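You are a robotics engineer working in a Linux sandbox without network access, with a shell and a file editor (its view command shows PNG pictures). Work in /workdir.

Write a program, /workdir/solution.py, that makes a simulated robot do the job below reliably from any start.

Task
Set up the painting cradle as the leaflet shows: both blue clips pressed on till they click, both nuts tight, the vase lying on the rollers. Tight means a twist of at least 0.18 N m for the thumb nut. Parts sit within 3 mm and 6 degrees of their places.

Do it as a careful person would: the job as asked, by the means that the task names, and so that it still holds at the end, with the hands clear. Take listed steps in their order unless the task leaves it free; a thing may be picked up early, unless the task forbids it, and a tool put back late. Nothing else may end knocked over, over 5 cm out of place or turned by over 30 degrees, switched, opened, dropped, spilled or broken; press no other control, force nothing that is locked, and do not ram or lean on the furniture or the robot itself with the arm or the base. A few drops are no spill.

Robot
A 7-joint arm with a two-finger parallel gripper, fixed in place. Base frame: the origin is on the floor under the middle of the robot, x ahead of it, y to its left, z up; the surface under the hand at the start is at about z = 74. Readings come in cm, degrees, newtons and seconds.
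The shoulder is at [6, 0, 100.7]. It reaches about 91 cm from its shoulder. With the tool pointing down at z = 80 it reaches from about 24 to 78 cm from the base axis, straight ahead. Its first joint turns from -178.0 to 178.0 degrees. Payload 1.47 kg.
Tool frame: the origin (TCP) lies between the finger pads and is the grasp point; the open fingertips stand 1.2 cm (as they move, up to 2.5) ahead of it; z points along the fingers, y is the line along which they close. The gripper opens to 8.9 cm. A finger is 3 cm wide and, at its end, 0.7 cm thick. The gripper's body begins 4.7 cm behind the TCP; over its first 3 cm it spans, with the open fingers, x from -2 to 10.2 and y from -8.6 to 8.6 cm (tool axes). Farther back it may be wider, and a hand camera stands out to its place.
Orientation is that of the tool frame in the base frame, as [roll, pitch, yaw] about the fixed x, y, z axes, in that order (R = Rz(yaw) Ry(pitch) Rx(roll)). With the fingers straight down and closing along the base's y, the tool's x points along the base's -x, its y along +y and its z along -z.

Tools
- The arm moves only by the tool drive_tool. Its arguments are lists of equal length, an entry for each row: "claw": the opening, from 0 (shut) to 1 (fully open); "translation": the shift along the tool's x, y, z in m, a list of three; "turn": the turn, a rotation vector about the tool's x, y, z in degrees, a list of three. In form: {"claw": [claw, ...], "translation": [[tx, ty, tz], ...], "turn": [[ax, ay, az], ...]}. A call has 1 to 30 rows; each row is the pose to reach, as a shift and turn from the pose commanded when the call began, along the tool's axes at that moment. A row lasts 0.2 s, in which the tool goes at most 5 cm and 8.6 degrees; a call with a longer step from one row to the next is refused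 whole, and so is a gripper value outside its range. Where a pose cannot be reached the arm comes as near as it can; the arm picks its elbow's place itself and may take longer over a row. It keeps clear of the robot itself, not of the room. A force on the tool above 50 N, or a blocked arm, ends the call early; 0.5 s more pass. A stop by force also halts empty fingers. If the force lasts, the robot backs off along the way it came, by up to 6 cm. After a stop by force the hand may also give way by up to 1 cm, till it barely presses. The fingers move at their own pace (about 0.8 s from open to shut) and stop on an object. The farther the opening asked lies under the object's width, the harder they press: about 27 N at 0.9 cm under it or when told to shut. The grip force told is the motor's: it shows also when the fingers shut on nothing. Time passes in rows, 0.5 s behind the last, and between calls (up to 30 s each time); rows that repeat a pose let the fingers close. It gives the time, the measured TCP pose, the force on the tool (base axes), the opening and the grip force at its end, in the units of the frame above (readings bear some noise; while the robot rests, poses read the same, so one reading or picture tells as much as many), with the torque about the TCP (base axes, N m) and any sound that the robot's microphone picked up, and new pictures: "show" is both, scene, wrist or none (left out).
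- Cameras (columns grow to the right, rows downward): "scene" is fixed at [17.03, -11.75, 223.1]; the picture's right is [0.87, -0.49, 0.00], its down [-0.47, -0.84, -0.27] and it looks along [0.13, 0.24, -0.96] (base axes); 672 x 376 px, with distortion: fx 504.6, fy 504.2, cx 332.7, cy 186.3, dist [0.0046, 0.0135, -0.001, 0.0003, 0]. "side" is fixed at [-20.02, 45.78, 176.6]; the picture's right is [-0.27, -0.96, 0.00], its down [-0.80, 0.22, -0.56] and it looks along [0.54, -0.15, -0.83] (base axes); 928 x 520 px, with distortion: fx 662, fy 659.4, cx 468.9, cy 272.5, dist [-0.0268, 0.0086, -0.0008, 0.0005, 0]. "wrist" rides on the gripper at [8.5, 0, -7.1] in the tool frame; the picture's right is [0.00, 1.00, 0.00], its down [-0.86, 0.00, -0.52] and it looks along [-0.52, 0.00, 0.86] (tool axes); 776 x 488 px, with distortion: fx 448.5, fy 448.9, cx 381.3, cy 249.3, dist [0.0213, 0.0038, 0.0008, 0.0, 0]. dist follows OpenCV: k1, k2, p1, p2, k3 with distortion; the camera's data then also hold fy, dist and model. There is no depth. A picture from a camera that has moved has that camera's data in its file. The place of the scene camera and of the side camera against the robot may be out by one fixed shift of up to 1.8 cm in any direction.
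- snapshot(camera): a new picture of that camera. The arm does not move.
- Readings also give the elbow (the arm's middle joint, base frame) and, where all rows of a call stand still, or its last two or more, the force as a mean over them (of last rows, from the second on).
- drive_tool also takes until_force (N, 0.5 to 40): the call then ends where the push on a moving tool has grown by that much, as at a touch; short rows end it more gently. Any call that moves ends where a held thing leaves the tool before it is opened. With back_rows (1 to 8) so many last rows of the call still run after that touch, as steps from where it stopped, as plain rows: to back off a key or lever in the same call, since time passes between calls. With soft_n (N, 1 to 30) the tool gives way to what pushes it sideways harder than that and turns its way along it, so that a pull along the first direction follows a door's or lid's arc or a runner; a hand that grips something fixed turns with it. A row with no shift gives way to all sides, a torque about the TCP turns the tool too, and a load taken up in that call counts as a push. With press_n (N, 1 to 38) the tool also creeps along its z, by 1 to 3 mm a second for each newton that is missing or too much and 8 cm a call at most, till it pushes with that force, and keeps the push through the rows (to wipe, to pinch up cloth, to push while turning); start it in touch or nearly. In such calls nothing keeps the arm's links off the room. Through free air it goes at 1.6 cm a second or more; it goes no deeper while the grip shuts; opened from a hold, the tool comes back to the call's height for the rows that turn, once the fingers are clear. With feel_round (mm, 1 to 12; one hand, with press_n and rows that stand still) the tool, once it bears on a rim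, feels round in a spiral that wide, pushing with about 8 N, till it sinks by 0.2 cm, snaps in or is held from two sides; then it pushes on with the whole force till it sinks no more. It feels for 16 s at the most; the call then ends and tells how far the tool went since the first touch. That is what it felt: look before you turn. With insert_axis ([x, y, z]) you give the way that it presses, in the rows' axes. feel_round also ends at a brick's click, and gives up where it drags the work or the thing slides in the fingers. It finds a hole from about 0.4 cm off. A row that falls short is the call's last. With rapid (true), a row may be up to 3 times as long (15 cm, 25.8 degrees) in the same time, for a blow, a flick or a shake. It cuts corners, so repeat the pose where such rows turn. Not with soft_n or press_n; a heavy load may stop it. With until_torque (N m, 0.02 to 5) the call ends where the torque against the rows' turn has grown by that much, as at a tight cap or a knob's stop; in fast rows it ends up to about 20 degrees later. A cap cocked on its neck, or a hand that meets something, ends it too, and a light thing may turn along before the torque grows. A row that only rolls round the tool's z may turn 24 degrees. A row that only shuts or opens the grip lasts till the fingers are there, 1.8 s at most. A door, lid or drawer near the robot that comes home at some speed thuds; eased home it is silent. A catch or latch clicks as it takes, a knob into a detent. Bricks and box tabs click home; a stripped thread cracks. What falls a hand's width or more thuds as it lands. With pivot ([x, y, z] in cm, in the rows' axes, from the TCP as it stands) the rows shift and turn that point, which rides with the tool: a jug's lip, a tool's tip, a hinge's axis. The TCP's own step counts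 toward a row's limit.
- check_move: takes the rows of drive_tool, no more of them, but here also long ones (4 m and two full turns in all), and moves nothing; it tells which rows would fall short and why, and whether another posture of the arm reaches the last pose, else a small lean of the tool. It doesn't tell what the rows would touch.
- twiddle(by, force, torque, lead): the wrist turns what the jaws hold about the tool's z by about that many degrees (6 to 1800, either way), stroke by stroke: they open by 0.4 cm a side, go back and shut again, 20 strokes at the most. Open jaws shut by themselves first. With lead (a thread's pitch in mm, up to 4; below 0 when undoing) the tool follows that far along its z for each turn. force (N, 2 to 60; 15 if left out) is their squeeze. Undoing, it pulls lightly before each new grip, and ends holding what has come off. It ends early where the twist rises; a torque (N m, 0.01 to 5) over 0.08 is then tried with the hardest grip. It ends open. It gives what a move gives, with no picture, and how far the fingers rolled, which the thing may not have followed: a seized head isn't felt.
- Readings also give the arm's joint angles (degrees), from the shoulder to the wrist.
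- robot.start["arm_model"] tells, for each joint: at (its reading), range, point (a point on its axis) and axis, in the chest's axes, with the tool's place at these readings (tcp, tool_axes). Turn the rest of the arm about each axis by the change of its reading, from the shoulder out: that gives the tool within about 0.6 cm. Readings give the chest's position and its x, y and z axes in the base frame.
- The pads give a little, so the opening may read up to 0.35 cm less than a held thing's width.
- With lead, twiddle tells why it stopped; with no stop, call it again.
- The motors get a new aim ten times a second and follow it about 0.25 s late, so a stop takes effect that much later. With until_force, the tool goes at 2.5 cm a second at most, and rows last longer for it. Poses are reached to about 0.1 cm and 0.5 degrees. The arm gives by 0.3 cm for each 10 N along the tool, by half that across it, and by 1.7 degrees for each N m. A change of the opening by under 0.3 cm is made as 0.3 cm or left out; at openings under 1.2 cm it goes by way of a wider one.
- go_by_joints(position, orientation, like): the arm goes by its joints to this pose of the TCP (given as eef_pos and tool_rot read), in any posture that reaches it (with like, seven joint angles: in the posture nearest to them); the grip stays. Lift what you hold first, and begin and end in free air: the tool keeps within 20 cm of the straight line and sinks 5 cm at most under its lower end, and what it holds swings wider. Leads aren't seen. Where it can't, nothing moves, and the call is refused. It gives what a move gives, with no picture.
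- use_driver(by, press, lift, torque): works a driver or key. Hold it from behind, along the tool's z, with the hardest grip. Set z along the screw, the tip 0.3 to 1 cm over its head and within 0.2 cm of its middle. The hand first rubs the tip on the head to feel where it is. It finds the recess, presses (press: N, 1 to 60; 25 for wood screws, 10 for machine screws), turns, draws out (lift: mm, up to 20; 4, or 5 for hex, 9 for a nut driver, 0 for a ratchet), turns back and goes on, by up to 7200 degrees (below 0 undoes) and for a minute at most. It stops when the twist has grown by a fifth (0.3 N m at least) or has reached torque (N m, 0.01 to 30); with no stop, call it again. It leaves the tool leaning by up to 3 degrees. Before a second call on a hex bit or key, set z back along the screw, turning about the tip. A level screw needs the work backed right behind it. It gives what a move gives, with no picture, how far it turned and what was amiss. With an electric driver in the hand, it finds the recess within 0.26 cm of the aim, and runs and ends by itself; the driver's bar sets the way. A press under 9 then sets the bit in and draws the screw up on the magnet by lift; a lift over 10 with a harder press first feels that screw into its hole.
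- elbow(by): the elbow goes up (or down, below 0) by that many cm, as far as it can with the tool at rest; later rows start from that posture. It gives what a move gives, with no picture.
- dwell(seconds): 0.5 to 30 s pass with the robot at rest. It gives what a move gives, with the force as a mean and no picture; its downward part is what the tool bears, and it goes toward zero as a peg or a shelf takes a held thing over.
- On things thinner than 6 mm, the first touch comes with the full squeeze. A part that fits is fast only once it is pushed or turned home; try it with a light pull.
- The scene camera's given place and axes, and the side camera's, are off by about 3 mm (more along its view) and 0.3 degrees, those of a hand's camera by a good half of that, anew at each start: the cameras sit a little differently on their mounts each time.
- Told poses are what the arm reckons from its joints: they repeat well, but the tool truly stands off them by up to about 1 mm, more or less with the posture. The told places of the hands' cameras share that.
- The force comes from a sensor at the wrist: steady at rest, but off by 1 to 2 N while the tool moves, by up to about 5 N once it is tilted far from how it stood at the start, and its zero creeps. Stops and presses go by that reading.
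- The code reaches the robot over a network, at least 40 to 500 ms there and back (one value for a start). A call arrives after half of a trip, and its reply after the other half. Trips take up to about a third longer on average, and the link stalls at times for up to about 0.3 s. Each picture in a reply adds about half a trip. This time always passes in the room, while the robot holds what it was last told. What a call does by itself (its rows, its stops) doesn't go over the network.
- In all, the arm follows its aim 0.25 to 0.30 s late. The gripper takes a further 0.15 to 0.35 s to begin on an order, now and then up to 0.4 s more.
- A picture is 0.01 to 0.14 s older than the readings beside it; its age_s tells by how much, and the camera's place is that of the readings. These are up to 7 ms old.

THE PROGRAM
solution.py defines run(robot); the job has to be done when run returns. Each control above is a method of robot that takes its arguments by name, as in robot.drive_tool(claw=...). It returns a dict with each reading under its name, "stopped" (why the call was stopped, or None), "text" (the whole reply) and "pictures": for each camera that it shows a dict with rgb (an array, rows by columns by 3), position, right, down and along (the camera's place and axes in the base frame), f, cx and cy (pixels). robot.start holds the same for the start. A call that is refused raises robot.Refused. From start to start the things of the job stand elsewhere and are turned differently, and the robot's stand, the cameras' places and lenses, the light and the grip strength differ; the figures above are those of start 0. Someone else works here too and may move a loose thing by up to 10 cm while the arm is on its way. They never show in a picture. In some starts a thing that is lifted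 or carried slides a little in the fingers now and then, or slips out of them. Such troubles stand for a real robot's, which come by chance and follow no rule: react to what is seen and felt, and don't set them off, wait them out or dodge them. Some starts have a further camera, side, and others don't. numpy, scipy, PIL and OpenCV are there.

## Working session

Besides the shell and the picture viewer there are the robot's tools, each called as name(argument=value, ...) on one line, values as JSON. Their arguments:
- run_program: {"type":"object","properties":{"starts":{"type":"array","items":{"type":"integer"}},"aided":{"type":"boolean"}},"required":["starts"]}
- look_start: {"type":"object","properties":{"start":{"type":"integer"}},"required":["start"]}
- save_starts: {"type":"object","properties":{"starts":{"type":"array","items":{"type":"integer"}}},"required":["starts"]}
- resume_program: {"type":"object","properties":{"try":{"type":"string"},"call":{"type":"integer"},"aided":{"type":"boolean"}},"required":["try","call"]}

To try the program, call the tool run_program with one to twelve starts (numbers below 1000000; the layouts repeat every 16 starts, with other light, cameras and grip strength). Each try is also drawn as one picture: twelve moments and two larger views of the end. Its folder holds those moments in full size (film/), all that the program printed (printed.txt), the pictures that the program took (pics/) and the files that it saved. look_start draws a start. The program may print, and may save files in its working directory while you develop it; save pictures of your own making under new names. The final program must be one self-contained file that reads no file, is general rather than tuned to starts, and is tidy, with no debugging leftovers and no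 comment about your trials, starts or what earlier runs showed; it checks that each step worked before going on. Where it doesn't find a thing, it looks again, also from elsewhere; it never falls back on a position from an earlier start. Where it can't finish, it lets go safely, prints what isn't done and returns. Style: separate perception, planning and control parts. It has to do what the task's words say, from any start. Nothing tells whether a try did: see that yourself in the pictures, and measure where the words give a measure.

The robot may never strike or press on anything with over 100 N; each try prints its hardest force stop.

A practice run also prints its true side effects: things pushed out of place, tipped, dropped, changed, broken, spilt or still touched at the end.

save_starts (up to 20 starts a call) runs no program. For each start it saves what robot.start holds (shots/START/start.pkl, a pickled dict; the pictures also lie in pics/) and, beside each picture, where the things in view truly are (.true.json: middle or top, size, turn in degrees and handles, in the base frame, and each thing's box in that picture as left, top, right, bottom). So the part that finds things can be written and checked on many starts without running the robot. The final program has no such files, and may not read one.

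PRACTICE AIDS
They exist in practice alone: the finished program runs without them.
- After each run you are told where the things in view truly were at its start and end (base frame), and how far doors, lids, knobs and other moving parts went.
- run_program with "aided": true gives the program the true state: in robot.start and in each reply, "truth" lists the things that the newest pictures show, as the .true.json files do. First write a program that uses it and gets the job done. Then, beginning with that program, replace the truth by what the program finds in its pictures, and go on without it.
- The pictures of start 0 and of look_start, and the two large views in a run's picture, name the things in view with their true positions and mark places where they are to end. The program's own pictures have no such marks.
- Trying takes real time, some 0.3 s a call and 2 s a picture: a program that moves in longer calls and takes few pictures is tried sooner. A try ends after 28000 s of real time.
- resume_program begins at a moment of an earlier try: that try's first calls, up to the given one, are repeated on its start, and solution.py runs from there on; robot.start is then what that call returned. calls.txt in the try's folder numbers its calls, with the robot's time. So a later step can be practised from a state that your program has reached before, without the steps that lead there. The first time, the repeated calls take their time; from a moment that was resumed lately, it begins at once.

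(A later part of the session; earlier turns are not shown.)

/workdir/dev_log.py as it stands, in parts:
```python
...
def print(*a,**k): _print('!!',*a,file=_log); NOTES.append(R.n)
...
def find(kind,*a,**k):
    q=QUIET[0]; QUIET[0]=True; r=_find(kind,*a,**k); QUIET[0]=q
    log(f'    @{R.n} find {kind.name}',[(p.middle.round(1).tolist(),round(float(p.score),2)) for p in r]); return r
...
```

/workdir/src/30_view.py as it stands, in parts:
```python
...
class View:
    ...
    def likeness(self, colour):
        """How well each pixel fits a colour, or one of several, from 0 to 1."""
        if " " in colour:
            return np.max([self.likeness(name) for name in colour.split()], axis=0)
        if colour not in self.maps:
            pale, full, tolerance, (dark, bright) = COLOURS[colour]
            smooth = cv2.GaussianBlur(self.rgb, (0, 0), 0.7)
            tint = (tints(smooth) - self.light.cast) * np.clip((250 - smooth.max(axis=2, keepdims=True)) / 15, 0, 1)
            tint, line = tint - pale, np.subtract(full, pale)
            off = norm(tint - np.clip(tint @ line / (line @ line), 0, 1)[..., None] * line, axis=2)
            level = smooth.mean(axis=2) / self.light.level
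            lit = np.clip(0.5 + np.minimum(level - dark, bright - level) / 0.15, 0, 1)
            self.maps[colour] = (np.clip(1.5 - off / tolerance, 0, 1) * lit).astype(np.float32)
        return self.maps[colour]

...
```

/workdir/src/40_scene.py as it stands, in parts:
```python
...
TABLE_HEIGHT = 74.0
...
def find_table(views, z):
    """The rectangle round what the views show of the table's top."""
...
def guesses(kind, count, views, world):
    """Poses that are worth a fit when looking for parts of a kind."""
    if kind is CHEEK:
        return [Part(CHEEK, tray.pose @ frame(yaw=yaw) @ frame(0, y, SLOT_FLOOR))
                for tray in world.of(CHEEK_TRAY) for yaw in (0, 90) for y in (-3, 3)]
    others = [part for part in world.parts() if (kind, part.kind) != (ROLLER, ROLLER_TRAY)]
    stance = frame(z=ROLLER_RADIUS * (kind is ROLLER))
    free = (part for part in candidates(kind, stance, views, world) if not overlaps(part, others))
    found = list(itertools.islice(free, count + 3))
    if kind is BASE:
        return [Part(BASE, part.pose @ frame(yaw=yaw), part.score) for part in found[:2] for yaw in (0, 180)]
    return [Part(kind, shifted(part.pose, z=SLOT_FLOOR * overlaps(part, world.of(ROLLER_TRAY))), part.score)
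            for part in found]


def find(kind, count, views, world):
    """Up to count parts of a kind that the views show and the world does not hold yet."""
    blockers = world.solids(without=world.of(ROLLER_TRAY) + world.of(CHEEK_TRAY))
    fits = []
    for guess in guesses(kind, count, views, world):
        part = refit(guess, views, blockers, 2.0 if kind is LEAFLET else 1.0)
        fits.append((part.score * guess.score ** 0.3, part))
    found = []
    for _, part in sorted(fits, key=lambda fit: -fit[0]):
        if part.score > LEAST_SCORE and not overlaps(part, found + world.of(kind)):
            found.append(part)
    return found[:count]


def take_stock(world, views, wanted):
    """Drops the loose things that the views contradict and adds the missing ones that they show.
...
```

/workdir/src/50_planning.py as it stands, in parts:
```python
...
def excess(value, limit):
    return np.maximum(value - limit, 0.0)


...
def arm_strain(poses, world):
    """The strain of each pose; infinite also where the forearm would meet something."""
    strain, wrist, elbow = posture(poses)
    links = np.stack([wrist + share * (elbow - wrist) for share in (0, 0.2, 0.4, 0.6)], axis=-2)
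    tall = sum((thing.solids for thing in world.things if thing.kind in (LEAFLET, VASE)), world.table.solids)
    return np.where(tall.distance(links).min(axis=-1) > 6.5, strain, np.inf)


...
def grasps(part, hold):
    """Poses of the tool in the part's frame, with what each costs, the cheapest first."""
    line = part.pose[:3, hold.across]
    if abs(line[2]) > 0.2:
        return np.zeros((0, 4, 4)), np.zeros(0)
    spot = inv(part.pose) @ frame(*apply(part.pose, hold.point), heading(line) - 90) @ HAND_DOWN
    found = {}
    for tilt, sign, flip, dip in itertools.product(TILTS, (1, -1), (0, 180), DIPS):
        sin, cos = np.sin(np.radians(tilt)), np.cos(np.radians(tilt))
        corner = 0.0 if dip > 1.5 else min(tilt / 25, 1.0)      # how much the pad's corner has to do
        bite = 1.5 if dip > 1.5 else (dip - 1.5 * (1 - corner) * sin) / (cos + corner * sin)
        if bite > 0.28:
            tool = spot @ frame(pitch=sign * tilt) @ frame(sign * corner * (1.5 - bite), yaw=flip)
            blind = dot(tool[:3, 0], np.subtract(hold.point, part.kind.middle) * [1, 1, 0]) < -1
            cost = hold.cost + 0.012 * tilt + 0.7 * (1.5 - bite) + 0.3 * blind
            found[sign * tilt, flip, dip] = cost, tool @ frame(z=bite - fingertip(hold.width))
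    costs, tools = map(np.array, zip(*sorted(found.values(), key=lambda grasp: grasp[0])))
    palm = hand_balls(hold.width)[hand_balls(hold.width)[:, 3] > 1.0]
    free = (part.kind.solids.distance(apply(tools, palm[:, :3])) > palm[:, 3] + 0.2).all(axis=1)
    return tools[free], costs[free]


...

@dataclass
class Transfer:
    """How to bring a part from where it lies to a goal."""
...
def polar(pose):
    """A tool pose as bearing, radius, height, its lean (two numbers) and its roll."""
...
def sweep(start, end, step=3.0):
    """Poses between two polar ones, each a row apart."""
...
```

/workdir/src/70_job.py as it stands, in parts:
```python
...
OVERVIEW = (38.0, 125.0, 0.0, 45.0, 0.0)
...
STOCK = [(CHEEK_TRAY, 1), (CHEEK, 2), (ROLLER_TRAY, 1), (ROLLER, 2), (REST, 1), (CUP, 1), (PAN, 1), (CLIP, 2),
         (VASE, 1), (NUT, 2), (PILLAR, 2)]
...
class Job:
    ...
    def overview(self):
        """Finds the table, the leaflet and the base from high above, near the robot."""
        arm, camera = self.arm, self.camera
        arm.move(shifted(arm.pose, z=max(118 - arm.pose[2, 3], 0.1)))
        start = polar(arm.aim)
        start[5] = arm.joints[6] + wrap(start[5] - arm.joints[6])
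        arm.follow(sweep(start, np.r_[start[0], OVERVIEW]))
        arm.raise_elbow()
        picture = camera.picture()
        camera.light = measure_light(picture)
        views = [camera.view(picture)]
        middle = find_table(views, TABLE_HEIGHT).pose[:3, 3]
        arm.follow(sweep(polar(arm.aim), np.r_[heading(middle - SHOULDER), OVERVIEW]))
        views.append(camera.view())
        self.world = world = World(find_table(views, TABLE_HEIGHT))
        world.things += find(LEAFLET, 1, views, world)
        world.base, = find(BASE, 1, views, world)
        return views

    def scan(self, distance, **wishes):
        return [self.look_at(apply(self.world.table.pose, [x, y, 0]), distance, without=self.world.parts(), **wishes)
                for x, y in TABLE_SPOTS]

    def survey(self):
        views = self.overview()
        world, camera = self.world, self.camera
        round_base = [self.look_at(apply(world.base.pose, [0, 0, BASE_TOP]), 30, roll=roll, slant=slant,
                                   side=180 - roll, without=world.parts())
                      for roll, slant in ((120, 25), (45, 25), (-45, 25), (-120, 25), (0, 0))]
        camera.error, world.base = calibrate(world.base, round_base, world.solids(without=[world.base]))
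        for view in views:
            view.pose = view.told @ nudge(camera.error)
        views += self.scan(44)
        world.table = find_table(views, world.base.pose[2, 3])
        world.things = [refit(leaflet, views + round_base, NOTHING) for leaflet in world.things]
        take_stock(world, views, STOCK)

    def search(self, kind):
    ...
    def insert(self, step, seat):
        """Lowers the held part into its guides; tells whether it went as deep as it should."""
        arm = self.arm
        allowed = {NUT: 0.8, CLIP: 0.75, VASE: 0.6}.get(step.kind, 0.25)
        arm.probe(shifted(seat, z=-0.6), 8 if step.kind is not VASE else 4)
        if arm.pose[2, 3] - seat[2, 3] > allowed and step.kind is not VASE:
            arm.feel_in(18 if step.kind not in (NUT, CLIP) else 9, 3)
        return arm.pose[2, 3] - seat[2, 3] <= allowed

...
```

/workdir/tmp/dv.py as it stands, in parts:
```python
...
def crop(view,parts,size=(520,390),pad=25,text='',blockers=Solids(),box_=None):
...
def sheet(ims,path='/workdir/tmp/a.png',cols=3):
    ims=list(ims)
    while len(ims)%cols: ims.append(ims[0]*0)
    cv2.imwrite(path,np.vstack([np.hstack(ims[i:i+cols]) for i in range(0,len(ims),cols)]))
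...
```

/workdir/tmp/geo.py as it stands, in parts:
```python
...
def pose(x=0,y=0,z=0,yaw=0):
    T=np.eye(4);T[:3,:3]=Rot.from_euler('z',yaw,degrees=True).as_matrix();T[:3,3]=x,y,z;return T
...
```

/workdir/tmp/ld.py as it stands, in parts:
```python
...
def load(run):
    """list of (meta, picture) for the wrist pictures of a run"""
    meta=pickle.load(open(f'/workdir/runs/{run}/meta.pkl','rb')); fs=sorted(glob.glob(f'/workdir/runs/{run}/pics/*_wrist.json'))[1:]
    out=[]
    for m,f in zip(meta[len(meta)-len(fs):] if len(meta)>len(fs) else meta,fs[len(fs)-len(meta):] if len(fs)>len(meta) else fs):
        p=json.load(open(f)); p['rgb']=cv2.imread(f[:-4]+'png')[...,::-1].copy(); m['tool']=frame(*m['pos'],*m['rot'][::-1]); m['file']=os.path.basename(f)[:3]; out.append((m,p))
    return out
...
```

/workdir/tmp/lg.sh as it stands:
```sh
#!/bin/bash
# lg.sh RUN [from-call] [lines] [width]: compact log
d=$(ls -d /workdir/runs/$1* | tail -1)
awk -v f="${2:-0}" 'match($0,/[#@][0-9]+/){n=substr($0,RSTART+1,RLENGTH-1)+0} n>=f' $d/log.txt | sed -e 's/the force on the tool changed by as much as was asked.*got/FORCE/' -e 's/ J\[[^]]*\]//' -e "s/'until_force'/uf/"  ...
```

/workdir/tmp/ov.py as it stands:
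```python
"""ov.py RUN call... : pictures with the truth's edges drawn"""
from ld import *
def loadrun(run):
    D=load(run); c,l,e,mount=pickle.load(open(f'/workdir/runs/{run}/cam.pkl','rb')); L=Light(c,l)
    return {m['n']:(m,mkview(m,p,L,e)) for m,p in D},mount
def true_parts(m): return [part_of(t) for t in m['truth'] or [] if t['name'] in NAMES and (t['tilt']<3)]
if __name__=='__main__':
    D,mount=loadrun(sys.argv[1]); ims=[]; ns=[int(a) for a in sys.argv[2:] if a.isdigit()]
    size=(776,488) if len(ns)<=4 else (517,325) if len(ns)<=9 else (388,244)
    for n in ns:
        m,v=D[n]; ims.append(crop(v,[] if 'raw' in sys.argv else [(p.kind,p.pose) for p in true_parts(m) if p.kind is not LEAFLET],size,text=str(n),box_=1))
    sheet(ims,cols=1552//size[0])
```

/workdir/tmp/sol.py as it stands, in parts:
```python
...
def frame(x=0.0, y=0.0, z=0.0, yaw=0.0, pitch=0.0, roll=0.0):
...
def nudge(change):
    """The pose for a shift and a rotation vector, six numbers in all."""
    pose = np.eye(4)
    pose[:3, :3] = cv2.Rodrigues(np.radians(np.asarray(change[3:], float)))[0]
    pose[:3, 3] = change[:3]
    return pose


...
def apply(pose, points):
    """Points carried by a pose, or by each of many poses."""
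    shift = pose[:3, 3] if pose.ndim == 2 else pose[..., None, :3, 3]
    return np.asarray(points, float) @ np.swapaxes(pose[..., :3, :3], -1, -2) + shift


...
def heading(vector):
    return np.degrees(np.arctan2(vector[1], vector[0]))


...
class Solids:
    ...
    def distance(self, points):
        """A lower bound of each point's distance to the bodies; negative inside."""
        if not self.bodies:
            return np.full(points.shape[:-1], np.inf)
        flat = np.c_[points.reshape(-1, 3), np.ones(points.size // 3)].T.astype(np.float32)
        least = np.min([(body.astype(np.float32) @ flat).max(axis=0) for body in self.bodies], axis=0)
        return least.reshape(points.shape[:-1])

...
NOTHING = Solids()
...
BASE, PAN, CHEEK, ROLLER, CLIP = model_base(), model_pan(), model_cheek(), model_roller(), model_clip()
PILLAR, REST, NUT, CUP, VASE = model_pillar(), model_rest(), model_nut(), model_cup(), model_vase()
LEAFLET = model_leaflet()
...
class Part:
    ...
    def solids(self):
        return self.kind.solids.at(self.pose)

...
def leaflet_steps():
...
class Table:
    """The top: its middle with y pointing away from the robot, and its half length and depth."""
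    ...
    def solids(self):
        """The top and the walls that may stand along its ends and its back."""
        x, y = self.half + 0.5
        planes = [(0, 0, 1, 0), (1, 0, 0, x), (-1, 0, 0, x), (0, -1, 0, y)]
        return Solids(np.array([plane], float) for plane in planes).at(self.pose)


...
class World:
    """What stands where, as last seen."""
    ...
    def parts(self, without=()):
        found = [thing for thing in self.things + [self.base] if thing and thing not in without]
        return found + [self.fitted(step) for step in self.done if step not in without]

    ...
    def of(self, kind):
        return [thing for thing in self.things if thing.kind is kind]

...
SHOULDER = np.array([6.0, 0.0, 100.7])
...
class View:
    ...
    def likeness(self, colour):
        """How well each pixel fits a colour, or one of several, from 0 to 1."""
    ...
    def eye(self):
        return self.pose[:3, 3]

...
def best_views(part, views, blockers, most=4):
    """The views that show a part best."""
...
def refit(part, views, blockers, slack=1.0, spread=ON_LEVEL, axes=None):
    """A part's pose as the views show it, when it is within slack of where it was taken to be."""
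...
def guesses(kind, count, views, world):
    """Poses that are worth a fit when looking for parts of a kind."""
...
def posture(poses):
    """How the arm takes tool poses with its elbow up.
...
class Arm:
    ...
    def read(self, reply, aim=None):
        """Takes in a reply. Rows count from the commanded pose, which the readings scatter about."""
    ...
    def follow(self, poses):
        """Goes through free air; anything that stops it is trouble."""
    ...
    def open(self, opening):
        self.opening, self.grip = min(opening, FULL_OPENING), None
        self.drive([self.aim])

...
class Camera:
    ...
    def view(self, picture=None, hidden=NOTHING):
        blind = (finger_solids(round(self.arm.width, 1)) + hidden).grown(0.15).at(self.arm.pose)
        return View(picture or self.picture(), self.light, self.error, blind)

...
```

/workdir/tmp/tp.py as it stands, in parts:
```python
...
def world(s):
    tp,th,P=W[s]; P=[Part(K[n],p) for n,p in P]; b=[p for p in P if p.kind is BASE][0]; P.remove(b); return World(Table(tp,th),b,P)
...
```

```bash
cd /workdir && tmp/lg.sh 019_start6 0 200 230 | grep -v '#' | head -16; tmp/lg.sh 019_start6 39 14 210; echo; tmp/lg.sh 019_start4 0 200 230 | grep -v '#' | head -20
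```

```text
> survey @0
    @5 find leaflet [([52.8, 56.0, 87.3], 0.95)]
    @5 find cradle base [([37.4, 40.9, 79.0], 0.98)]
    @37 find cheek holder [([24.4, 72.9, 75.1], 0.84)]
    @37 find slotted cheek [([21.7, 74.0, 78.1], 0.73), ([27.2, 71.8, 78.1], 0.7)]
    @37 find roller holder [([16.7, 57.9, 74.8], 0.91)]
    @37 find rubber roller [([2.3, 55.5, 75.5], 0.98), ([18.7, 59.8, 76.3], 0.9)]
    @37 find hand rest [([18.2, 35.3, 74.7], 0.82)]
    @37 find brush cup [([31.9, 21.2, 76.5], 0.75)]
    @37 find drip pan [([62.7, 7.3, 75.0], 0.8)]
    @37 find keeper clip [([6.6, 80.0, 75.0], 0.98), ([5.5, 67.7, 75.0], 0.83)]
    @37 find vase []
    @37 find thumb nut [([52.9, 25.7, 75.0], 1.0), ([60.0, 22.9, 75.0], 1.0)]
    @37 find rest pillar [([69.4, 32.9, 77.0], 1.0), ([54.2, 17.6, 77.0], 0.95)]
> take @37 drip pan cost1.8 lean0/0 open8.0/6.8
    @40 sight drip pan s0.81 d[ 0.11  0.05 -0.   -0.   -0.    0.55] err[-0.12  0.05  0.13] 0.3 tilt0
  #39 d13  t101 p[62.64,7.28,84.55] r[179.9,0.0,-50.1] F[0.1,0.0,0.3] w8.01 g0.1 
    @40 sight drip pan s0.81 d[ 0.11  0.05 -0.   -0.   -0.    0.55] err[-0.12  0.05  0.13] 0.3 tilt0
  #41 d2  t103 p[62.72,7.34,83.5] r[-180.0,0.0,-49.6] F[0.0,-0.1,0.0] w8.01 g0.0 
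  #42 d21 {uf: 8} t108 p[62.8,7.31,77.49] r[-180.0,-0.1,-49.6] F[-0.1,0.1,0.1] w8.01 g0.1 
    @43 sight drip pan s0.70 d[-0.04  0.05 -0.   -0.   -0.   -0.05] err[-0.16  0.1   0.13] 0.3 tilt0
  #44 d1  t110 p[62.81,7.32,77.53] r[-180.0,-0.1,-49.6] F[-0.2,0.3,0.6] w5.4 g23.0 
    @45 take drip pan s0.69 d[-0.05 -0.05 -0.    0.    0.   -0.  ] err[-0.18  0.19  0.13] 0.4 tilt0
    @45 sight_held drip pan s0.67 d[ 0.06 -0.07 -0.    0.51  0.46 -0.1 ] err[-0.11  0.12  0.13] 0.3 tilt0
  #46 d5  t113 p[62.84,7.32,80.07] r[-180.0,-0.1,-49.6] F[0.0,-0.3,-0.5] w5.4 g22.9 
> put @46 drip pan cost1.8 lean0/0 open8.0/6.8
  #47 d17  t117 p[37.94,17.88,84.28] r[180.0,0.1,47.6] F[0.0,0.4,-0.4] w5.4 g23.3 
  #48 d17  t122 p[35.78,39.47,80.97] r[179.9,0.2,126.9] F[-0.2,-0.2,-0.3] w5.4 g22.7 heard: thud
    @49 INHAND drip pan off[ 0.02 -0.03  0.07] tilt0 
    @49 NEWPLACE hand rest [18.0, 35.9, 74.6] yaw-65.0 tilt0

> survey @0
    @6 find leaflet [([72.6, -8.7, 87.3], 0.82)]
    @6 find cradle base [([47.0, 5.1, 79.1], 0.41)]
    @36 find cheek holder [([69.2, 22.3, 75.0], 0.93)]
    @36 find slotted cheek [([68.1, 25.2, 78.0], 0.81), ([70.0, 19.5, 78.0], 0.72)]
    @36 find roller holder [([46.9, 22.7, 74.7], 0.9)]
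    @36 find rubber roller [([44.1, 22.8, 76.2], 0.98), ([49.7, 22.7, 76.2], 0.98)]
    @36 find hand rest [([31.1, 6.6, 74.6], 0.99)]
    @36 find brush cup [([39.3, -30.9, 76.4], 0.77)]
    @36 find drip pan [([55.8, -27.6, 74.9], 0.94)]
    @36 find keeper clip [([33.1, 27.9, 74.9], 0.94), ([45.9, 48.3, 74.9], 0.87)]
    @36 find vase [([32.5, -20.7, 80.1], 0.36)]
    @36 find thumb nut [([34.0, -14.4, 74.9], 1.0), ([39.7, -24.5, 74.9], 1.0)]
    @36 find rest pillar [([71.5, -38.4, 76.9], 1.0), ([66.1, -41.9, 76.9], 1.0)]
> take @36 drip pan cost1.8 lean0/0 open8.0/6.8
    @38 sight drip pan s0.76 d[-0.   -0.   -0.    0.    0.    0.05] err[-0.05  0.09  0.03] 0.6 tilt0
    @41 sight drip pan s0.63 d[ 0.01  0.02  0.    0.   -0.   -0.06] err[-0.04  0.11  0.03] 0.6 tilt0
    @43 take drip pan s0.62 d[0.04 0.04 0.   0.   0.   0.  ] err[0.04 0.13 0.03] 0.5 tilt0
    @43 sight_held drip pan s0.71 d[ 0.   -0.03  0.23  3.89 -0.11 -0.08] err[0.04 0.09 0.26] 0.5 tilt0
> put @44 drip pan cost1.8 lean0/0 open8.0/6.8
```

```bash
cd /workdir/tmp && export OMP_NUM_THREADS=1 OPENBLAS_NUM_THREADS=1 && cat > t8.py <<'E'
from ov import *
D,_=loadrun('019_start4'); ns=sorted(D); ims=[crop(D[n][1],[],(517,325),text=str(n),box_=1) for n in ns[:2]]
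ims.append(cv2.resize(cv2.cvtColor((255*D[ns[1]][1].likeness('board')).astype(np.uint8),8),(517,325)))
D,_=loadrun('019_start6'); ns=[n for n in sorted(D) if n<38]
v=Part(VASE,frame(47.8,13.9,74))
vs=best_views(v,[D[n][1] for n in ns],NOTHING,6)
for w in vs:
    a=crop(w,[(VASE,v.pose)],(258,325),pad=70); l=w.likeness('purple'); rgb=w.rgb; w.rgb=np.dstack([l]*3)*w.light.level*1.7; b=crop(w,[(VASE,v.pose)],(259,325),pad=70); w.rgb=rgb
    ims.append(np.hstack([a,b])); print(refit(v,[w],NOTHING,.5).score)
sheet(ims)
E
python t8.py
```

```text
0.68885046
0.40750885
0.6041008
0.57144403
0.5794303
0.53592265
```

View /workdir/tmp/a.png

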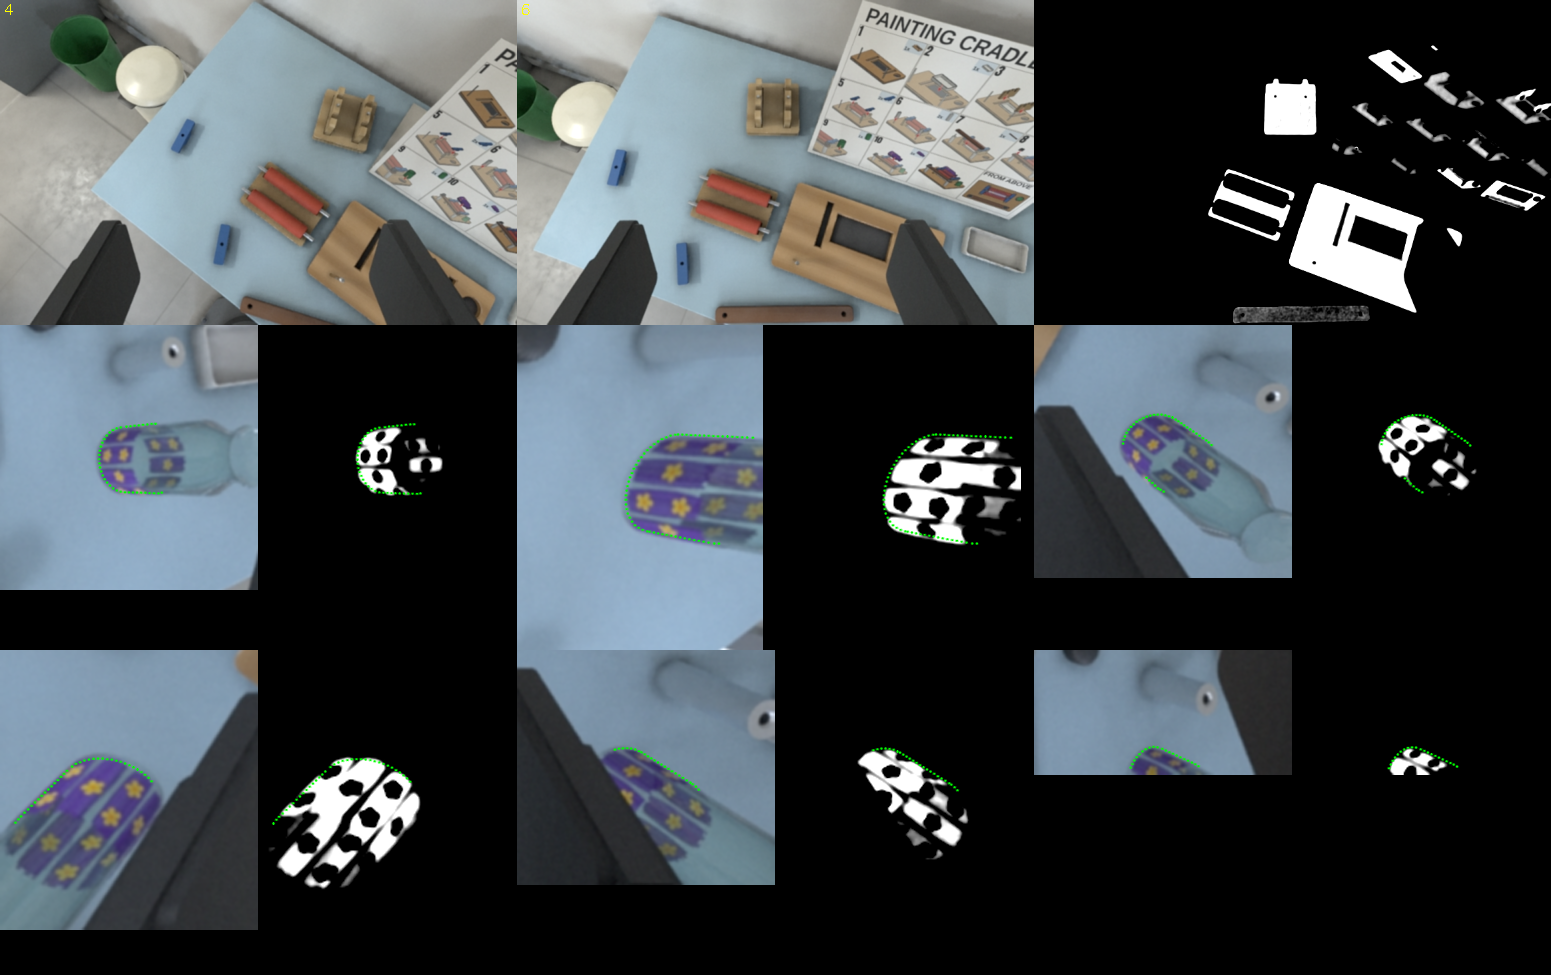

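```bash
cd /workdir/tmp && export OMP_NUM_THREADS=1 OPENBLAS_NUM_THREADS=1 && cat t7.py; cat > t8.py <<'E'
from ov import *
K={k.name:k for k in NAMES.values()}
def world_at(m):
    tp,th,bp,P,done=m['world']; st=leaflet_steps()
    return World(Table(tp,th),Part(BASE,bp),[Part(K[n],p,s) for n,p,s in P],[st[i] for i in done])
if __name__=='__main__':
  for run in ('019_start6','019_start4','019_start5'):
    D,_=loadrun(run); ns=[n for n in sorted(D) if D[n][0]['world'] is None or len(D[n][0]['world'][3])<3]; views=[D[n][1] for n in ns[:2]+ns[7:]]
    w=world_at(D[sorted(D)[len(ns)]][0]); w.things=[t for t in w.things if t.kind not in(VASE,NUT,PILLAR)]
    print([t['centre'] for n in ns for t in D[n][0]['truth'] if 'vase' in t['name']][0])
    for g in guesses(VASE,1,views,w)[:3]:
        r=refit(g,views,w.solids(),1.0); print(g.middle,g.score,r.middle,r.score)
E
python t8.py
```

```text
from ld import *
import sys
def one(run):
    D=load(run); T=truth_of(D); t0=time.time()
    L,e,bp,tp,th=pickle.load(open(f'tmp/cal_{run}.pkl','rb')); V=[mkview(m,p,L,e) for m,p in D]; w=World(Table(tp,th))
    w.things+=find(LEAFLET,1,V[:2],w); w.things=[refit(w.things[0],V,NOTHING)]; w.base=find(BASE,1,V[:2],w)[0]
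    s=run[9:]+f' {w.things[0].score:.2f} {gap(w.things[0].pose,[p for p in T if p.kind is LEAFLET][0].pose):.1f}'
    for k,n in STOCK:
        f=find(k,n+1,V[:11],w); s+=f' |{k.name.split()[-1][:3]}'
        for g in f:
            d=min([gap(q.pose,g.pose) for q in T if q.kind is k]+[99]); s+=f" {100*g.score:.0f}"+("" if d<.35 else f"*{d:.1f}" if d<1.5 else 'x')
        w.things+=f[:n]
    return s+f' {time.time()-t0:.0f}s'
from multiprocessing import Pool
cv2.setNumThreads(1)
for s in Pool(2).imap(one,SURV): print(s)
[47.8, 13.9, 80.0]
[46.791 12.603 80.178] 0.44462824 [46.702 13.203 80.178] 0.30690536
[49.549 13.664 80.178] 0.37971246 [49.591 14.342 80.178] 0.18875542
[50.186 10.058 80.178] 0.23356794 [49.757  9.39  80.178] 0.12261597
[32.4, -20.7, 80.0]
[ 32.7   -21.7    80.085] 0.14767092 [ 32.496 -20.69   80.085] 0.36205098
[ 30.6   -19.6    80.085] 0.12437311 [ 32.494 -20.689  80.085] 0.36249414
[81.3, 18.7, 80.0]
[81.262 18.438 80.174] 0.4478851 [81.161 18.582 80.174] 0.6513486
```

```bash
cd /workdir && tmp/lg.sh 019_start1 150 22 215 | cut -c1-215; echo; tmp/lg.sh 019_start3 151 22 215; echo; tmp/lg.sh 019_start5 251 4 330
```

```text
  #150 d2  t324 p[17.35,75.63,83.41] r[-179.8,-24.9,107.4] F[0.5,-0.1,-0.3] w4.64 g0.0 
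  #151 d21 {uf: 8} t329 p[16.53,78.06,78.06] r[-179.8,-24.9,107.9] F[0.5,0.1,-0.2] w4.64 g0.1 
    @152 sight keeper clip s0.95 d[ 0.02 -0.04  0.    0.    0.   -0.11] err[ 0.07 -0.03  0.07] -0.2 tilt0
  #153 d1  t331 p[16.5,78.05,78.06] r[-179.8,-25.0,107.9] F[0.6,0.2,-0.4] w1.92 g25.4 
    @154 take keeper clip s0.83 d[ 0.08 -0.1  -0.    0.    0.    0.  ] err[ 0.06 -0.01  0.07] -0.1 tilt0
    @154 sight_held keeper clip s0.84 d[ 0.01 -0.    0.03 -0.6  -0.23  0.12] err[ 0.07 -0.01  0.1 ] 0.1 tilt0
  #155 d5  t333 p[16.53,78.08,80.54] r[-179.8,-25.0,107.9] F[0.2,0.0,-0.7] w1.92 g25.3 
> put @155 keeper clip cost2.8 lean25/25 open4.6/3.4
  #156 d25  t339 p[35.34,50.33,81.94] r[-179.6,-24.8,75.7] F[0.4,0.1,-0.7] w1.92 g24.8 
  #157 d25  t345 p[49.46,27.55,86.45] r[179.8,-25.2,45.2] F[0.4,0.2,-0.6] w1.92 g24.7 
    @158 INHAND keeper clip off[0.09 0.01 0.05] tilt0 
    @158 sight_held keeper clip s0.85 d[ 0.01  0.04  0.22 -1.13  1.18  0.09] err[0.01 0.06 0.28] 0.2 tilt0
    @158 put cradle base s0.88 d[ 0.02  0.04 -0.   -0.    0.   -0.09] err[0.09 0.07 0.12] -0.1 tilt0
  #159 d2  t346 p[49.46,27.59,85.48] r[179.9,-25.2,45.2] F[0.3,0.0,-0.7] w1.92 g24.7 
> insert @159 keeper clip 
  #160 d8 {uf: 8} t348 p[49.48,27.67,84.44] r[179.9,-25.2,45.2] F[0.1,0.0,-0.1] w1.92 g24.5 stopped in row 7: FORCE
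    @160 insert SHORT [-0.02  0.03  0.53] True
> click @160 
  #161 d18 {uf: 35} t352 p[49.71,27.71,84.12] r[179.8,-25.5,44.7] F[-6.8,-4.3,23.2] w1.92 g25.5 
!! the clip did not click
    @161 click SHORT [0.21 0.07 0.21] None
  #162 d1  t355 p[49.7,27.69,84.13] r[179.8,-25.5,44.7] F[0.4,-0.1,-0.5] w3.44 g0.0 

  #151 d2  t299 p[-6.6,63.81,83.49] r[179.9,-0.2,24.0] F[0.0,0.2,-0.2] w4.64 g0.2 
  #152 d20 {uf: 8} t304 p[-6.62,63.83,77.48] r[179.8,-0.1,24.0] F[-0.2,0.0,-0.1] w4.64 g0.0 
    @153 sight keeper clip s0.96 d[-0.01 -0.01 -0.    0.   -0.   -0.18] err[-0.11 -0.01  0.05] -0.2 tilt0
  #154 d1  t306 p[-6.61,63.83,77.52] r[-179.8,0.2,24.0] F[-0.5,0.0,0.2] w1.92 g27.9 
    @155 take keeper clip s0.89 d[ 0.05  0.02 -0.    0.   -0.   -0.  ] err[-0.01 -0.05  0.05] -0.1 tilt0
    @155 sight_held keeper clip s0.87 d[ 0.01  0.01  0.01  0.18 -0.41 -0.13] err[-0.   -0.04  0.06] -0.2 tilt0
  #156 d5  t308 p[-6.62,63.87,80.03] r[-179.8,0.2,23.9] F[-0.1,0.4,-0.3] w1.92 g28.0 
> put @156 keeper clip cost1.7 lean0/0 open4.6/3.4
  #157 d15  t312 p[10.65,53.13,81.39] r[-180.0,-0.1,34.0] F[-0.3,0.4,-0.2] w1.92 g27.8 
  #158 d14  t315 p[24.9,47.05,85.9] r[-179.9,0.1,43.0] F[0.1,0.0,0.1] w1.92 g27.8 
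    @159 INHAND keeper clip off[0.06 0.04 0.04] tilt0 
    @159 sight_held keeper clip s0.84 d[ 0.01  0.01  0.01  0.3  -0.35  0.04] err[-0.1   0.    0.06] 0.0 tilt0
    @159 put cradle base s0.80 d[-0.04 -0.06  0.   -0.    0.    0.21] err[-0.06  0.02  0.1 ] 0.1 tilt0
  #160 d2  t316 p[24.87,46.97,84.88] r[-179.9,0.1,43.0] F[0.0,0.2,-0.5] w1.92 g27.8 
> insert @160 keeper clip 
  #161 d8 {uf: 8} t318 p[24.99,47.09,83.96] r[-179.7,-0.4,43.1] F[0.5,1.6,0.8] w1.92 g28.2 stopped in row 7: FORCE
    @161 insert SHORT [0.12 0.13 0.65] True
> click @161 
  #162 d19 {uf: 35} t323 p[24.98,47.2,83.83] r[179.9,-0.4,43.3] F[-2.1,-6.0,28.5] w1.92 g28.0 
!! the clip did not click
    @162 click SHORT [0.11 0.24 0.52] None
  #163 d1  t325 p[24.99,47.17,83.83] r[179.9,-0.4,43.3] F[-0.1,0.1,-0.3] w3.44 g0.1 

    @251 check brush cup s0.60 d[-0.09 -0.07 -0.    0.   -0.   -0.  ] err[-0.05 -0.09  0.12] 0.0 tilt0
> take @251 vase cost1.8 lean72/18 open7.6/6.4
  #252 d26  t802 p[74.36,14.98,85.18] r[179.3,-73.0,24.2] F[0.6,2.0,2.5] w7.6 g0.0 the wrist leant on something,up to 52 N | hardest press of base,trunk or arm so far: 49 N | stops so far: 1 | stopped in row 26: the arm was blocked (hand on something outside); the commanded pose is now the measured one
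! take @252 Trouble: the arm did not get there (stopped in row 26: the arm was blocked (hand on something outside); the commanded pose is now the measured one)
```

```bash
cd /workdir && export OMP_NUM_THREADS=1 OPENBLAS_NUM_THREADS=1 && cat > tmp/ed.py <<'E'
def sub(path,old,new,count=1):
    p='/workdir/src/'+path if not path.startswith('/') else path; s=open(p).read()
    assert s.count(old)>=1,('missing',old[:60]); assert count!=1 or s.count(old)==1,('many',old[:60])
    open(p,'w').write(s.replace(old,new))
def between(path,a,b,new):
    p='/workdir/src/'+path if not path.startswith('/') else path; s=open(p).read(); i=s.index(a); j=s.index(b,i+1) if b else len(s)
    open(p,'w').write(s[:i]+new+s[j:])
E
cd tmp && python - <<'E'
from ed import *
sub('30_view.py','''            self.maps[colour] = (np.clip(1.5 - off / tolerance, 0, 1) * lit).astype(np.float32)
''','''            likeness = (np.clip(1.5 - off / tolerance, 0, 1) * lit).astype(np.float32)
            if colour == "purple":      # painted in strips, with flowers on them
                likeness = cv2.morphologyEx(likeness, cv2.MORPH_CLOSE, disc(8))
            self.maps[colour] = likeness
''')
sub('30_view.py','''@dataclass
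class Light:''','''def disc(radius):
    return cv2.getStructuringElement(cv2.MORPH_ELLIPSE, (2 * radius + 1, 2 * radius + 1))


@dataclass
class Light:''')
sub('40_scene.py',"2.0 if kind is LEAFLET else 1.0)","2.0 if kind in (LEAFLET, VASE) else 1.0)")
sub('40_scene.py',"        return [Part(BASE, part.pose @ frame(yaw=yaw), part.score) for part in found[:2] for yaw in (0, 180)]",
"        return [Part(BASE, part.pose @ frame(x, yaw=yaw), part.score)\n                for part in found[:2] for x in (0, -2, 2) for yaw in (0, 180)]")
sub('50_planning.py','''    tall = sum((thing.solids for thing in world.things if thing.kind in (LEAFLET, VASE)), world.table.solids)
    return np.where(tall.distance(links).min(axis=-1) > 6.5, strain, np.inf)
''','''    low = links[..., 2].min(initial=np.inf) < world.table.z + 20
    things = world.parts() if low else world.of(LEAFLET)
    solids = sum((thing.solids for thing in things), world.table.solids)
    return np.where(solids.distance(links).min(axis=-1) > 7.0, strain, np.inf)
''')
sub('50_planning.py',"cost = hold.cost + 0.012 * tilt +","cost = hold.cost + 0.012 * tilt + 0.03 * excess(tilt, 45) +")
between('70_job.py','''        middle = find_table(views, TABLE_HEIGHT)''','''    def scan(''','''        for aside in (0, -30, 30, 0):
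            middle = find_table(views, TABLE_HEIGHT).pose[:3, 3]
            arm.follow(sweep(polar(arm.aim), np.r_[heading(middle - SHOULDER) + aside, OVERVIEW]))
            views.append(camera.view())
        self.world = world = World(find_table(views, TABLE_HEIGHT))
        world.things += find(LEAFLET, 1, views, world)
        world.base, = find(BASE, 1, views, world)
        return views

''')
sub('70_job.py','''        take_stock(world, views, STOCK)
''','''        if take_stock(world, views, STOCK):
            take_stock(world, views + self.scan(36, slant=25), STOCK)
''')
sub('70_job.py','''allowed = {NUT: 0.8, CLIP: 0.75, VASE: 0.6}''','''allowed = {NUT: 0.8, CLIP: 0.3, VASE: 0.6}''')
E
cd ..; ./build.sh dev_log.py; cd tmp; python t8.py; python tp.py; tmp=1; grep -h 'take @.*vase' ../runs/019*/log.txt ../runs/018*/log.txt | head -3; grep '#252' ../runs/019_start5/log.txt | grep -o 'J\[[^]]*\]'
```

```text
[47.8, 13.9, 80.0]
[46.791 13.028 80.178] 0.55942035 [47.587 14.059 80.178] 0.72563034
[50.186  9.209 80.178] 0.4800984 [49.595  9.303 80.178] 0.15470202
[49.761 13.452 80.178] 0.36898762 [49.946 13.202 80.178] 0.32433674
[32.4, -20.7, 80.0]
[ 32.4   -21.1    80.085] 0.22230345 [ 32.49  -20.684  80.085] 0.40326098
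[81.3, 18.7, 80.0]
[81.262 18.438 80.174] 0.5493153 [81.15  18.577 80.174] 0.77091736
[85.717 20.771 80.174] 0.1563622 [85.872 20.254 80.174] 0.09289527
0 9s/2 /0.2  pan20^4/4 che19^4/5 che34^5/10 rol32^6/10 rol32^5/9 cli19^4/8 cli45^4/10 pil23^3/12 pil26^2/12 res11^9/12 nut25^5/12 nut13^10/12 cup21^2/4 vas25^8/10
1 9s/1 /0.2 nut r73 t20/20 x0 c1.6 STAGE pan21^4/4 che21^3/4 che37^7/10 rol32^5/9 rol32^7/9 cli27^4/8 cli49^4/10 pil31^4/12 pil25^3/12 res33^4/12 nut22^6/12 nut11^3/3 nut18^5/12 cup22^2/4 vas37^6/9
2 8s/1 /0.2 clip r86 t45/45 x1 c2.6 STAGE; vase r48 t65/25 x-1 c2.8 NOLOW pan35^7/12 che18^3/5 che41^4/10 rol19^7/10 rol23^7/8 cli42^4/8 cli15^3/3 cli43^6/10 pil30^4/12 pil20^3/12 res12^7/12 nut32^5/12 nut23^7/12 cup24^7/12
3 14s/6 /0.2 cheek r85 t35/35 x4 c4.7 TOW[-4.  0.  0.]; cheek r84 t45/45 x1 c5.0 NOLOW
4 10s/1 /0.2 nut r31 t5/5 x0 c2.0 STAGE
5 9s/1 /0.2 
6 9s/2 /0.2 clip r80 t40/40 x-0 c2.7 STAGE
8 9s/1 /0.2 
9 9s/2 /0.2 nut r77 t25/25 x-0 c1.7 STAGE
10 8s/1 /0.2 vase r56 t50/40 x1 c2.4 NOLOW
11 8s/2 /0.2 
13 8s/1 /0.2 vase r43 t65/25 x-1 c2.9 NOLOW
14 8s/1 /0.2 
15 7s/1 /0.1 
> take @278 vase cost1.8 lean65/25 open7.6/6.4
> take @294 vase cost2.2 lean72/18 open7.6/6.4
> take @251 vase cost1.8 lean72/18 open7.6/6.4
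J[-26,61,42,112,-13,-47,-33]
```

```bash
cd /workdir && ls runs/019_start5/film | head -20; grep -E '#25[0-4]' runs/019_start5/log.txt | cut -c1-170; python - <<'E'
import cv2,glob,numpy as np
fs=sorted(glob.glob('/workdir/runs/019_start5/film/*'))
im=cv2.imread('/workdir/runs/019_start5/film.png'); print(im.shape); cv2.imwrite('/workdir/tmp/a.png',im[int(im.shape[0]*.5):])
E
```

```text
00_0s.png
01_28s.png
02_60s.png
03_93s.png
04_123s.png
05_160s.png
06_205s.png
07_266s.png
08_330s.png
09_412s.png
10_667s.png
11_821s.png
  #250 drive 6  t795 p[57.25,21.75,86.55] r[180.0,-0.1,-21.3] F[-0.1,0.1,-0.1] w5.0 g0.0 J[22,22,1,105,0,53,45] 
  #252 drive 26  t802 p[74.36,14.98,85.18] r[179.3,-73.0,24.2] F[0.6,2.0,2.5] w7.6 g0.0 J[-26,61,42,112,-13,-47,-33] the wrist leant on something,up to 52 N | hardest pre
  #253 drive 9  t804 p[74.45,15.55,83.95] r[179.2,-72.1,24.3] F[0.6,1.6,2.4] w7.6 g0.0 J[-24,62,40,110,-13,-47,-32] the wrist leant on something,up to 29 N | hardest pres
  #254 drive 9  t807 p[74.34,15.75,84.04] r[-179.0,-72.1,22.6] F[0.7,1.7,2.5] w7.6 g0.1 J[-23,61,40,111,-13,-47,-31] the wrist leant on something,up to 28 N | hardest pre
(1000, 1280, 3)
```

View /workdir/tmp/a.png

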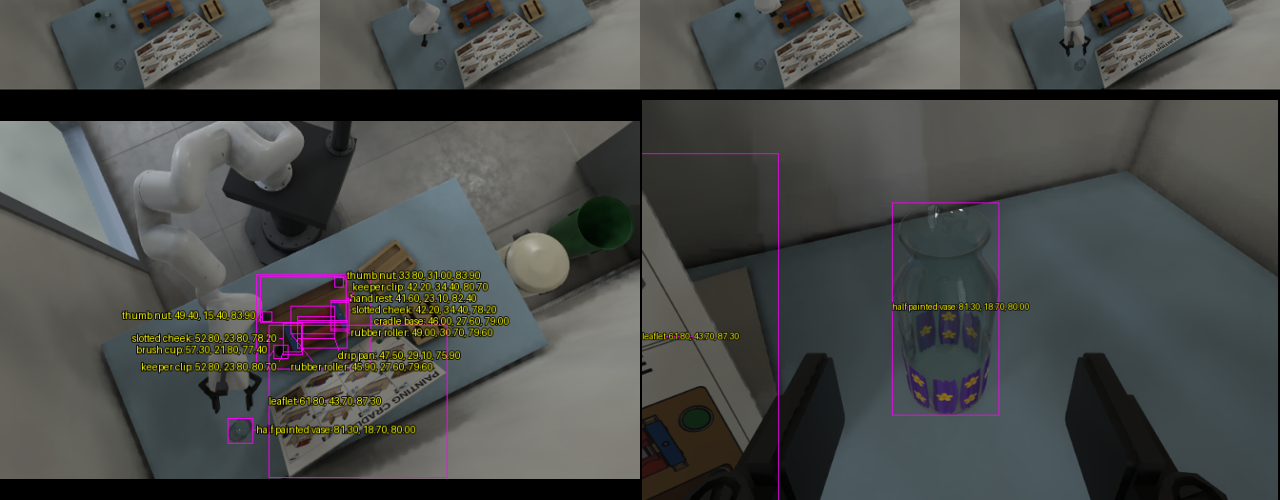

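```bash
cd /workdir/tmp && export OMP_NUM_THREADS=1 OPENBLAS_NUM_THREADS=1 && cat > fk.py <<'E'
from tw import *
S=pickle.load(open('/workdir/shots/5/start.pkl','rb')); M=S['arm_model']
def fk(J):
    T=np.eye(4); out=[]; C=np.eye(4); C[:3,:3]=np.array(S['chest axes']).T; C[:3,3]=S['chest position']
    for j,q in zip(M['joints'],J):
        out.append((apply(C@T,j['point']),(C@T)[:3,:3]@j['axis']))
        T=T@frame(*j['point'])@nudge([0,0,0,*(np.array(j['axis'])*(q-j['at']))])@frame(*-np.array(j['point']))
    return out,apply(C@T,M['tcp'])
if __name__=='__main__':
    o,t=fk([-26,61,42,112,-13,-47,-33]); print(*o,t,sep='\n'); print(posture(frame(74.36,14.98,85.18,24.2,-73,179.3)))
E
python fk.py
```

```text
Traceback (most recent call last):
  File "/workdir/tmp/fk.py", line 10, in <module>
    o,t=fk([-26,61,42,112,-13,-47,-33]); print(*o,t,sep='\n'); print(posture(frame(74.36,14.98,85.18,24.2,-73,179.3)))
        ~~^^^^^^^^^^^^^^^^^^^^^^^^^^^^^
  File "/workdir/tmp/fk.py", line 5, in fk
    for j,q in zip(M['joints'],J):
                   ~^^^^^^^^^^
KeyError: 'joints'
```

```bash
cd /workdir/tmp && export OMP_NUM_THREADS=1 OPENBLAS_NUM_THREADS=1 && python -c "
import pickle
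M=pickle.load(open('/workdir/shots/5/start.pkl','rb'))['arm_model']; print(str(M)[:500])"
```

```text
{'at': [77.34, -11.12, 0.36, 104.1, 0.07, 86.98, -102.31], 'range': [[-175.0, 175.0], [-116.0, 118.0], [-175.0, 175.0], [-3.0, 181.0], [-175.0, 175.0], [-95.0, 178.0], [-175.0, 175.0]], 'point': [[6.0, 0.0, 0.0], [6.0, 0.0, 0.0], [4.76, -5.52, 28.75], [5.86, -0.48, 29.76], [13.23, 33.33, 35.72], [13.23, 33.33, 35.72], [14.85, 40.76, 26.03]], 'axis': [[0.0, 0.0, 1.0], [-0.9757, 0.2191, 0.0], [-0.0423, -0.1882, 0.9812], [-0.977, 0.2132, -0.0012], [0.213, 0.9757, -0.052], [-0.977, 0.2133, -0.0001],
```

```bash
cd /workdir/tmp && export OMP_NUM_THREADS=1 OPENBLAS_NUM_THREADS=1 && python - <<'E'
from ed import *
sub('/workdir/tmp/fk.py',"    for j,q in zip(M['joints'],J):\n","    for i,q in enumerate(J):\n        j={k:M[k][i] for k in('at','point','axis')}\n")
E
python fk.py; cp ../runs/019_start5/film/11_821s.png a.png; python -c "
import cv2; im=cv2.imread('a.png'); print(im.shape); h,w=im.shape[:2]; im=im[:h*3//4,w//8:w*5//8]; cv2.imwrite('a.png',cv2.resize(cv2.convertScaleAbs(im,alpha=1.8),None,fx=2,fy=2))"
```

```text
(array([  6.   ,  -0.019, 100.72 ]), array([0., 0., 1.]))
(array([  6.   ,  -0.019, 100.72 ]), array([0.438, 0.899, 0.   ]))
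(array([ 29.034, -11.245, 114.931]), array([ 0.786, -0.383,  0.485]))
(array([ 32.274,  -8.913, 111.512]), array([0.034, 0.81 , 0.585]))
(array([49.222,  8.621, 86.247]), array([ 0.278,  0.555, -0.784]))
(array([49.222,  8.621, 86.247]), array([-0.183,  0.832,  0.524]))
(array([61.088,  9.185, 89.5  ]), array([ 0.879,  0.377, -0.292]))
[74.258 14.832 85.131]
(array(0.061), array([51.038,  3.891, 85.177]), array([ 32.153,   2.26 , 114.742]))
(400, 640, 3)
```

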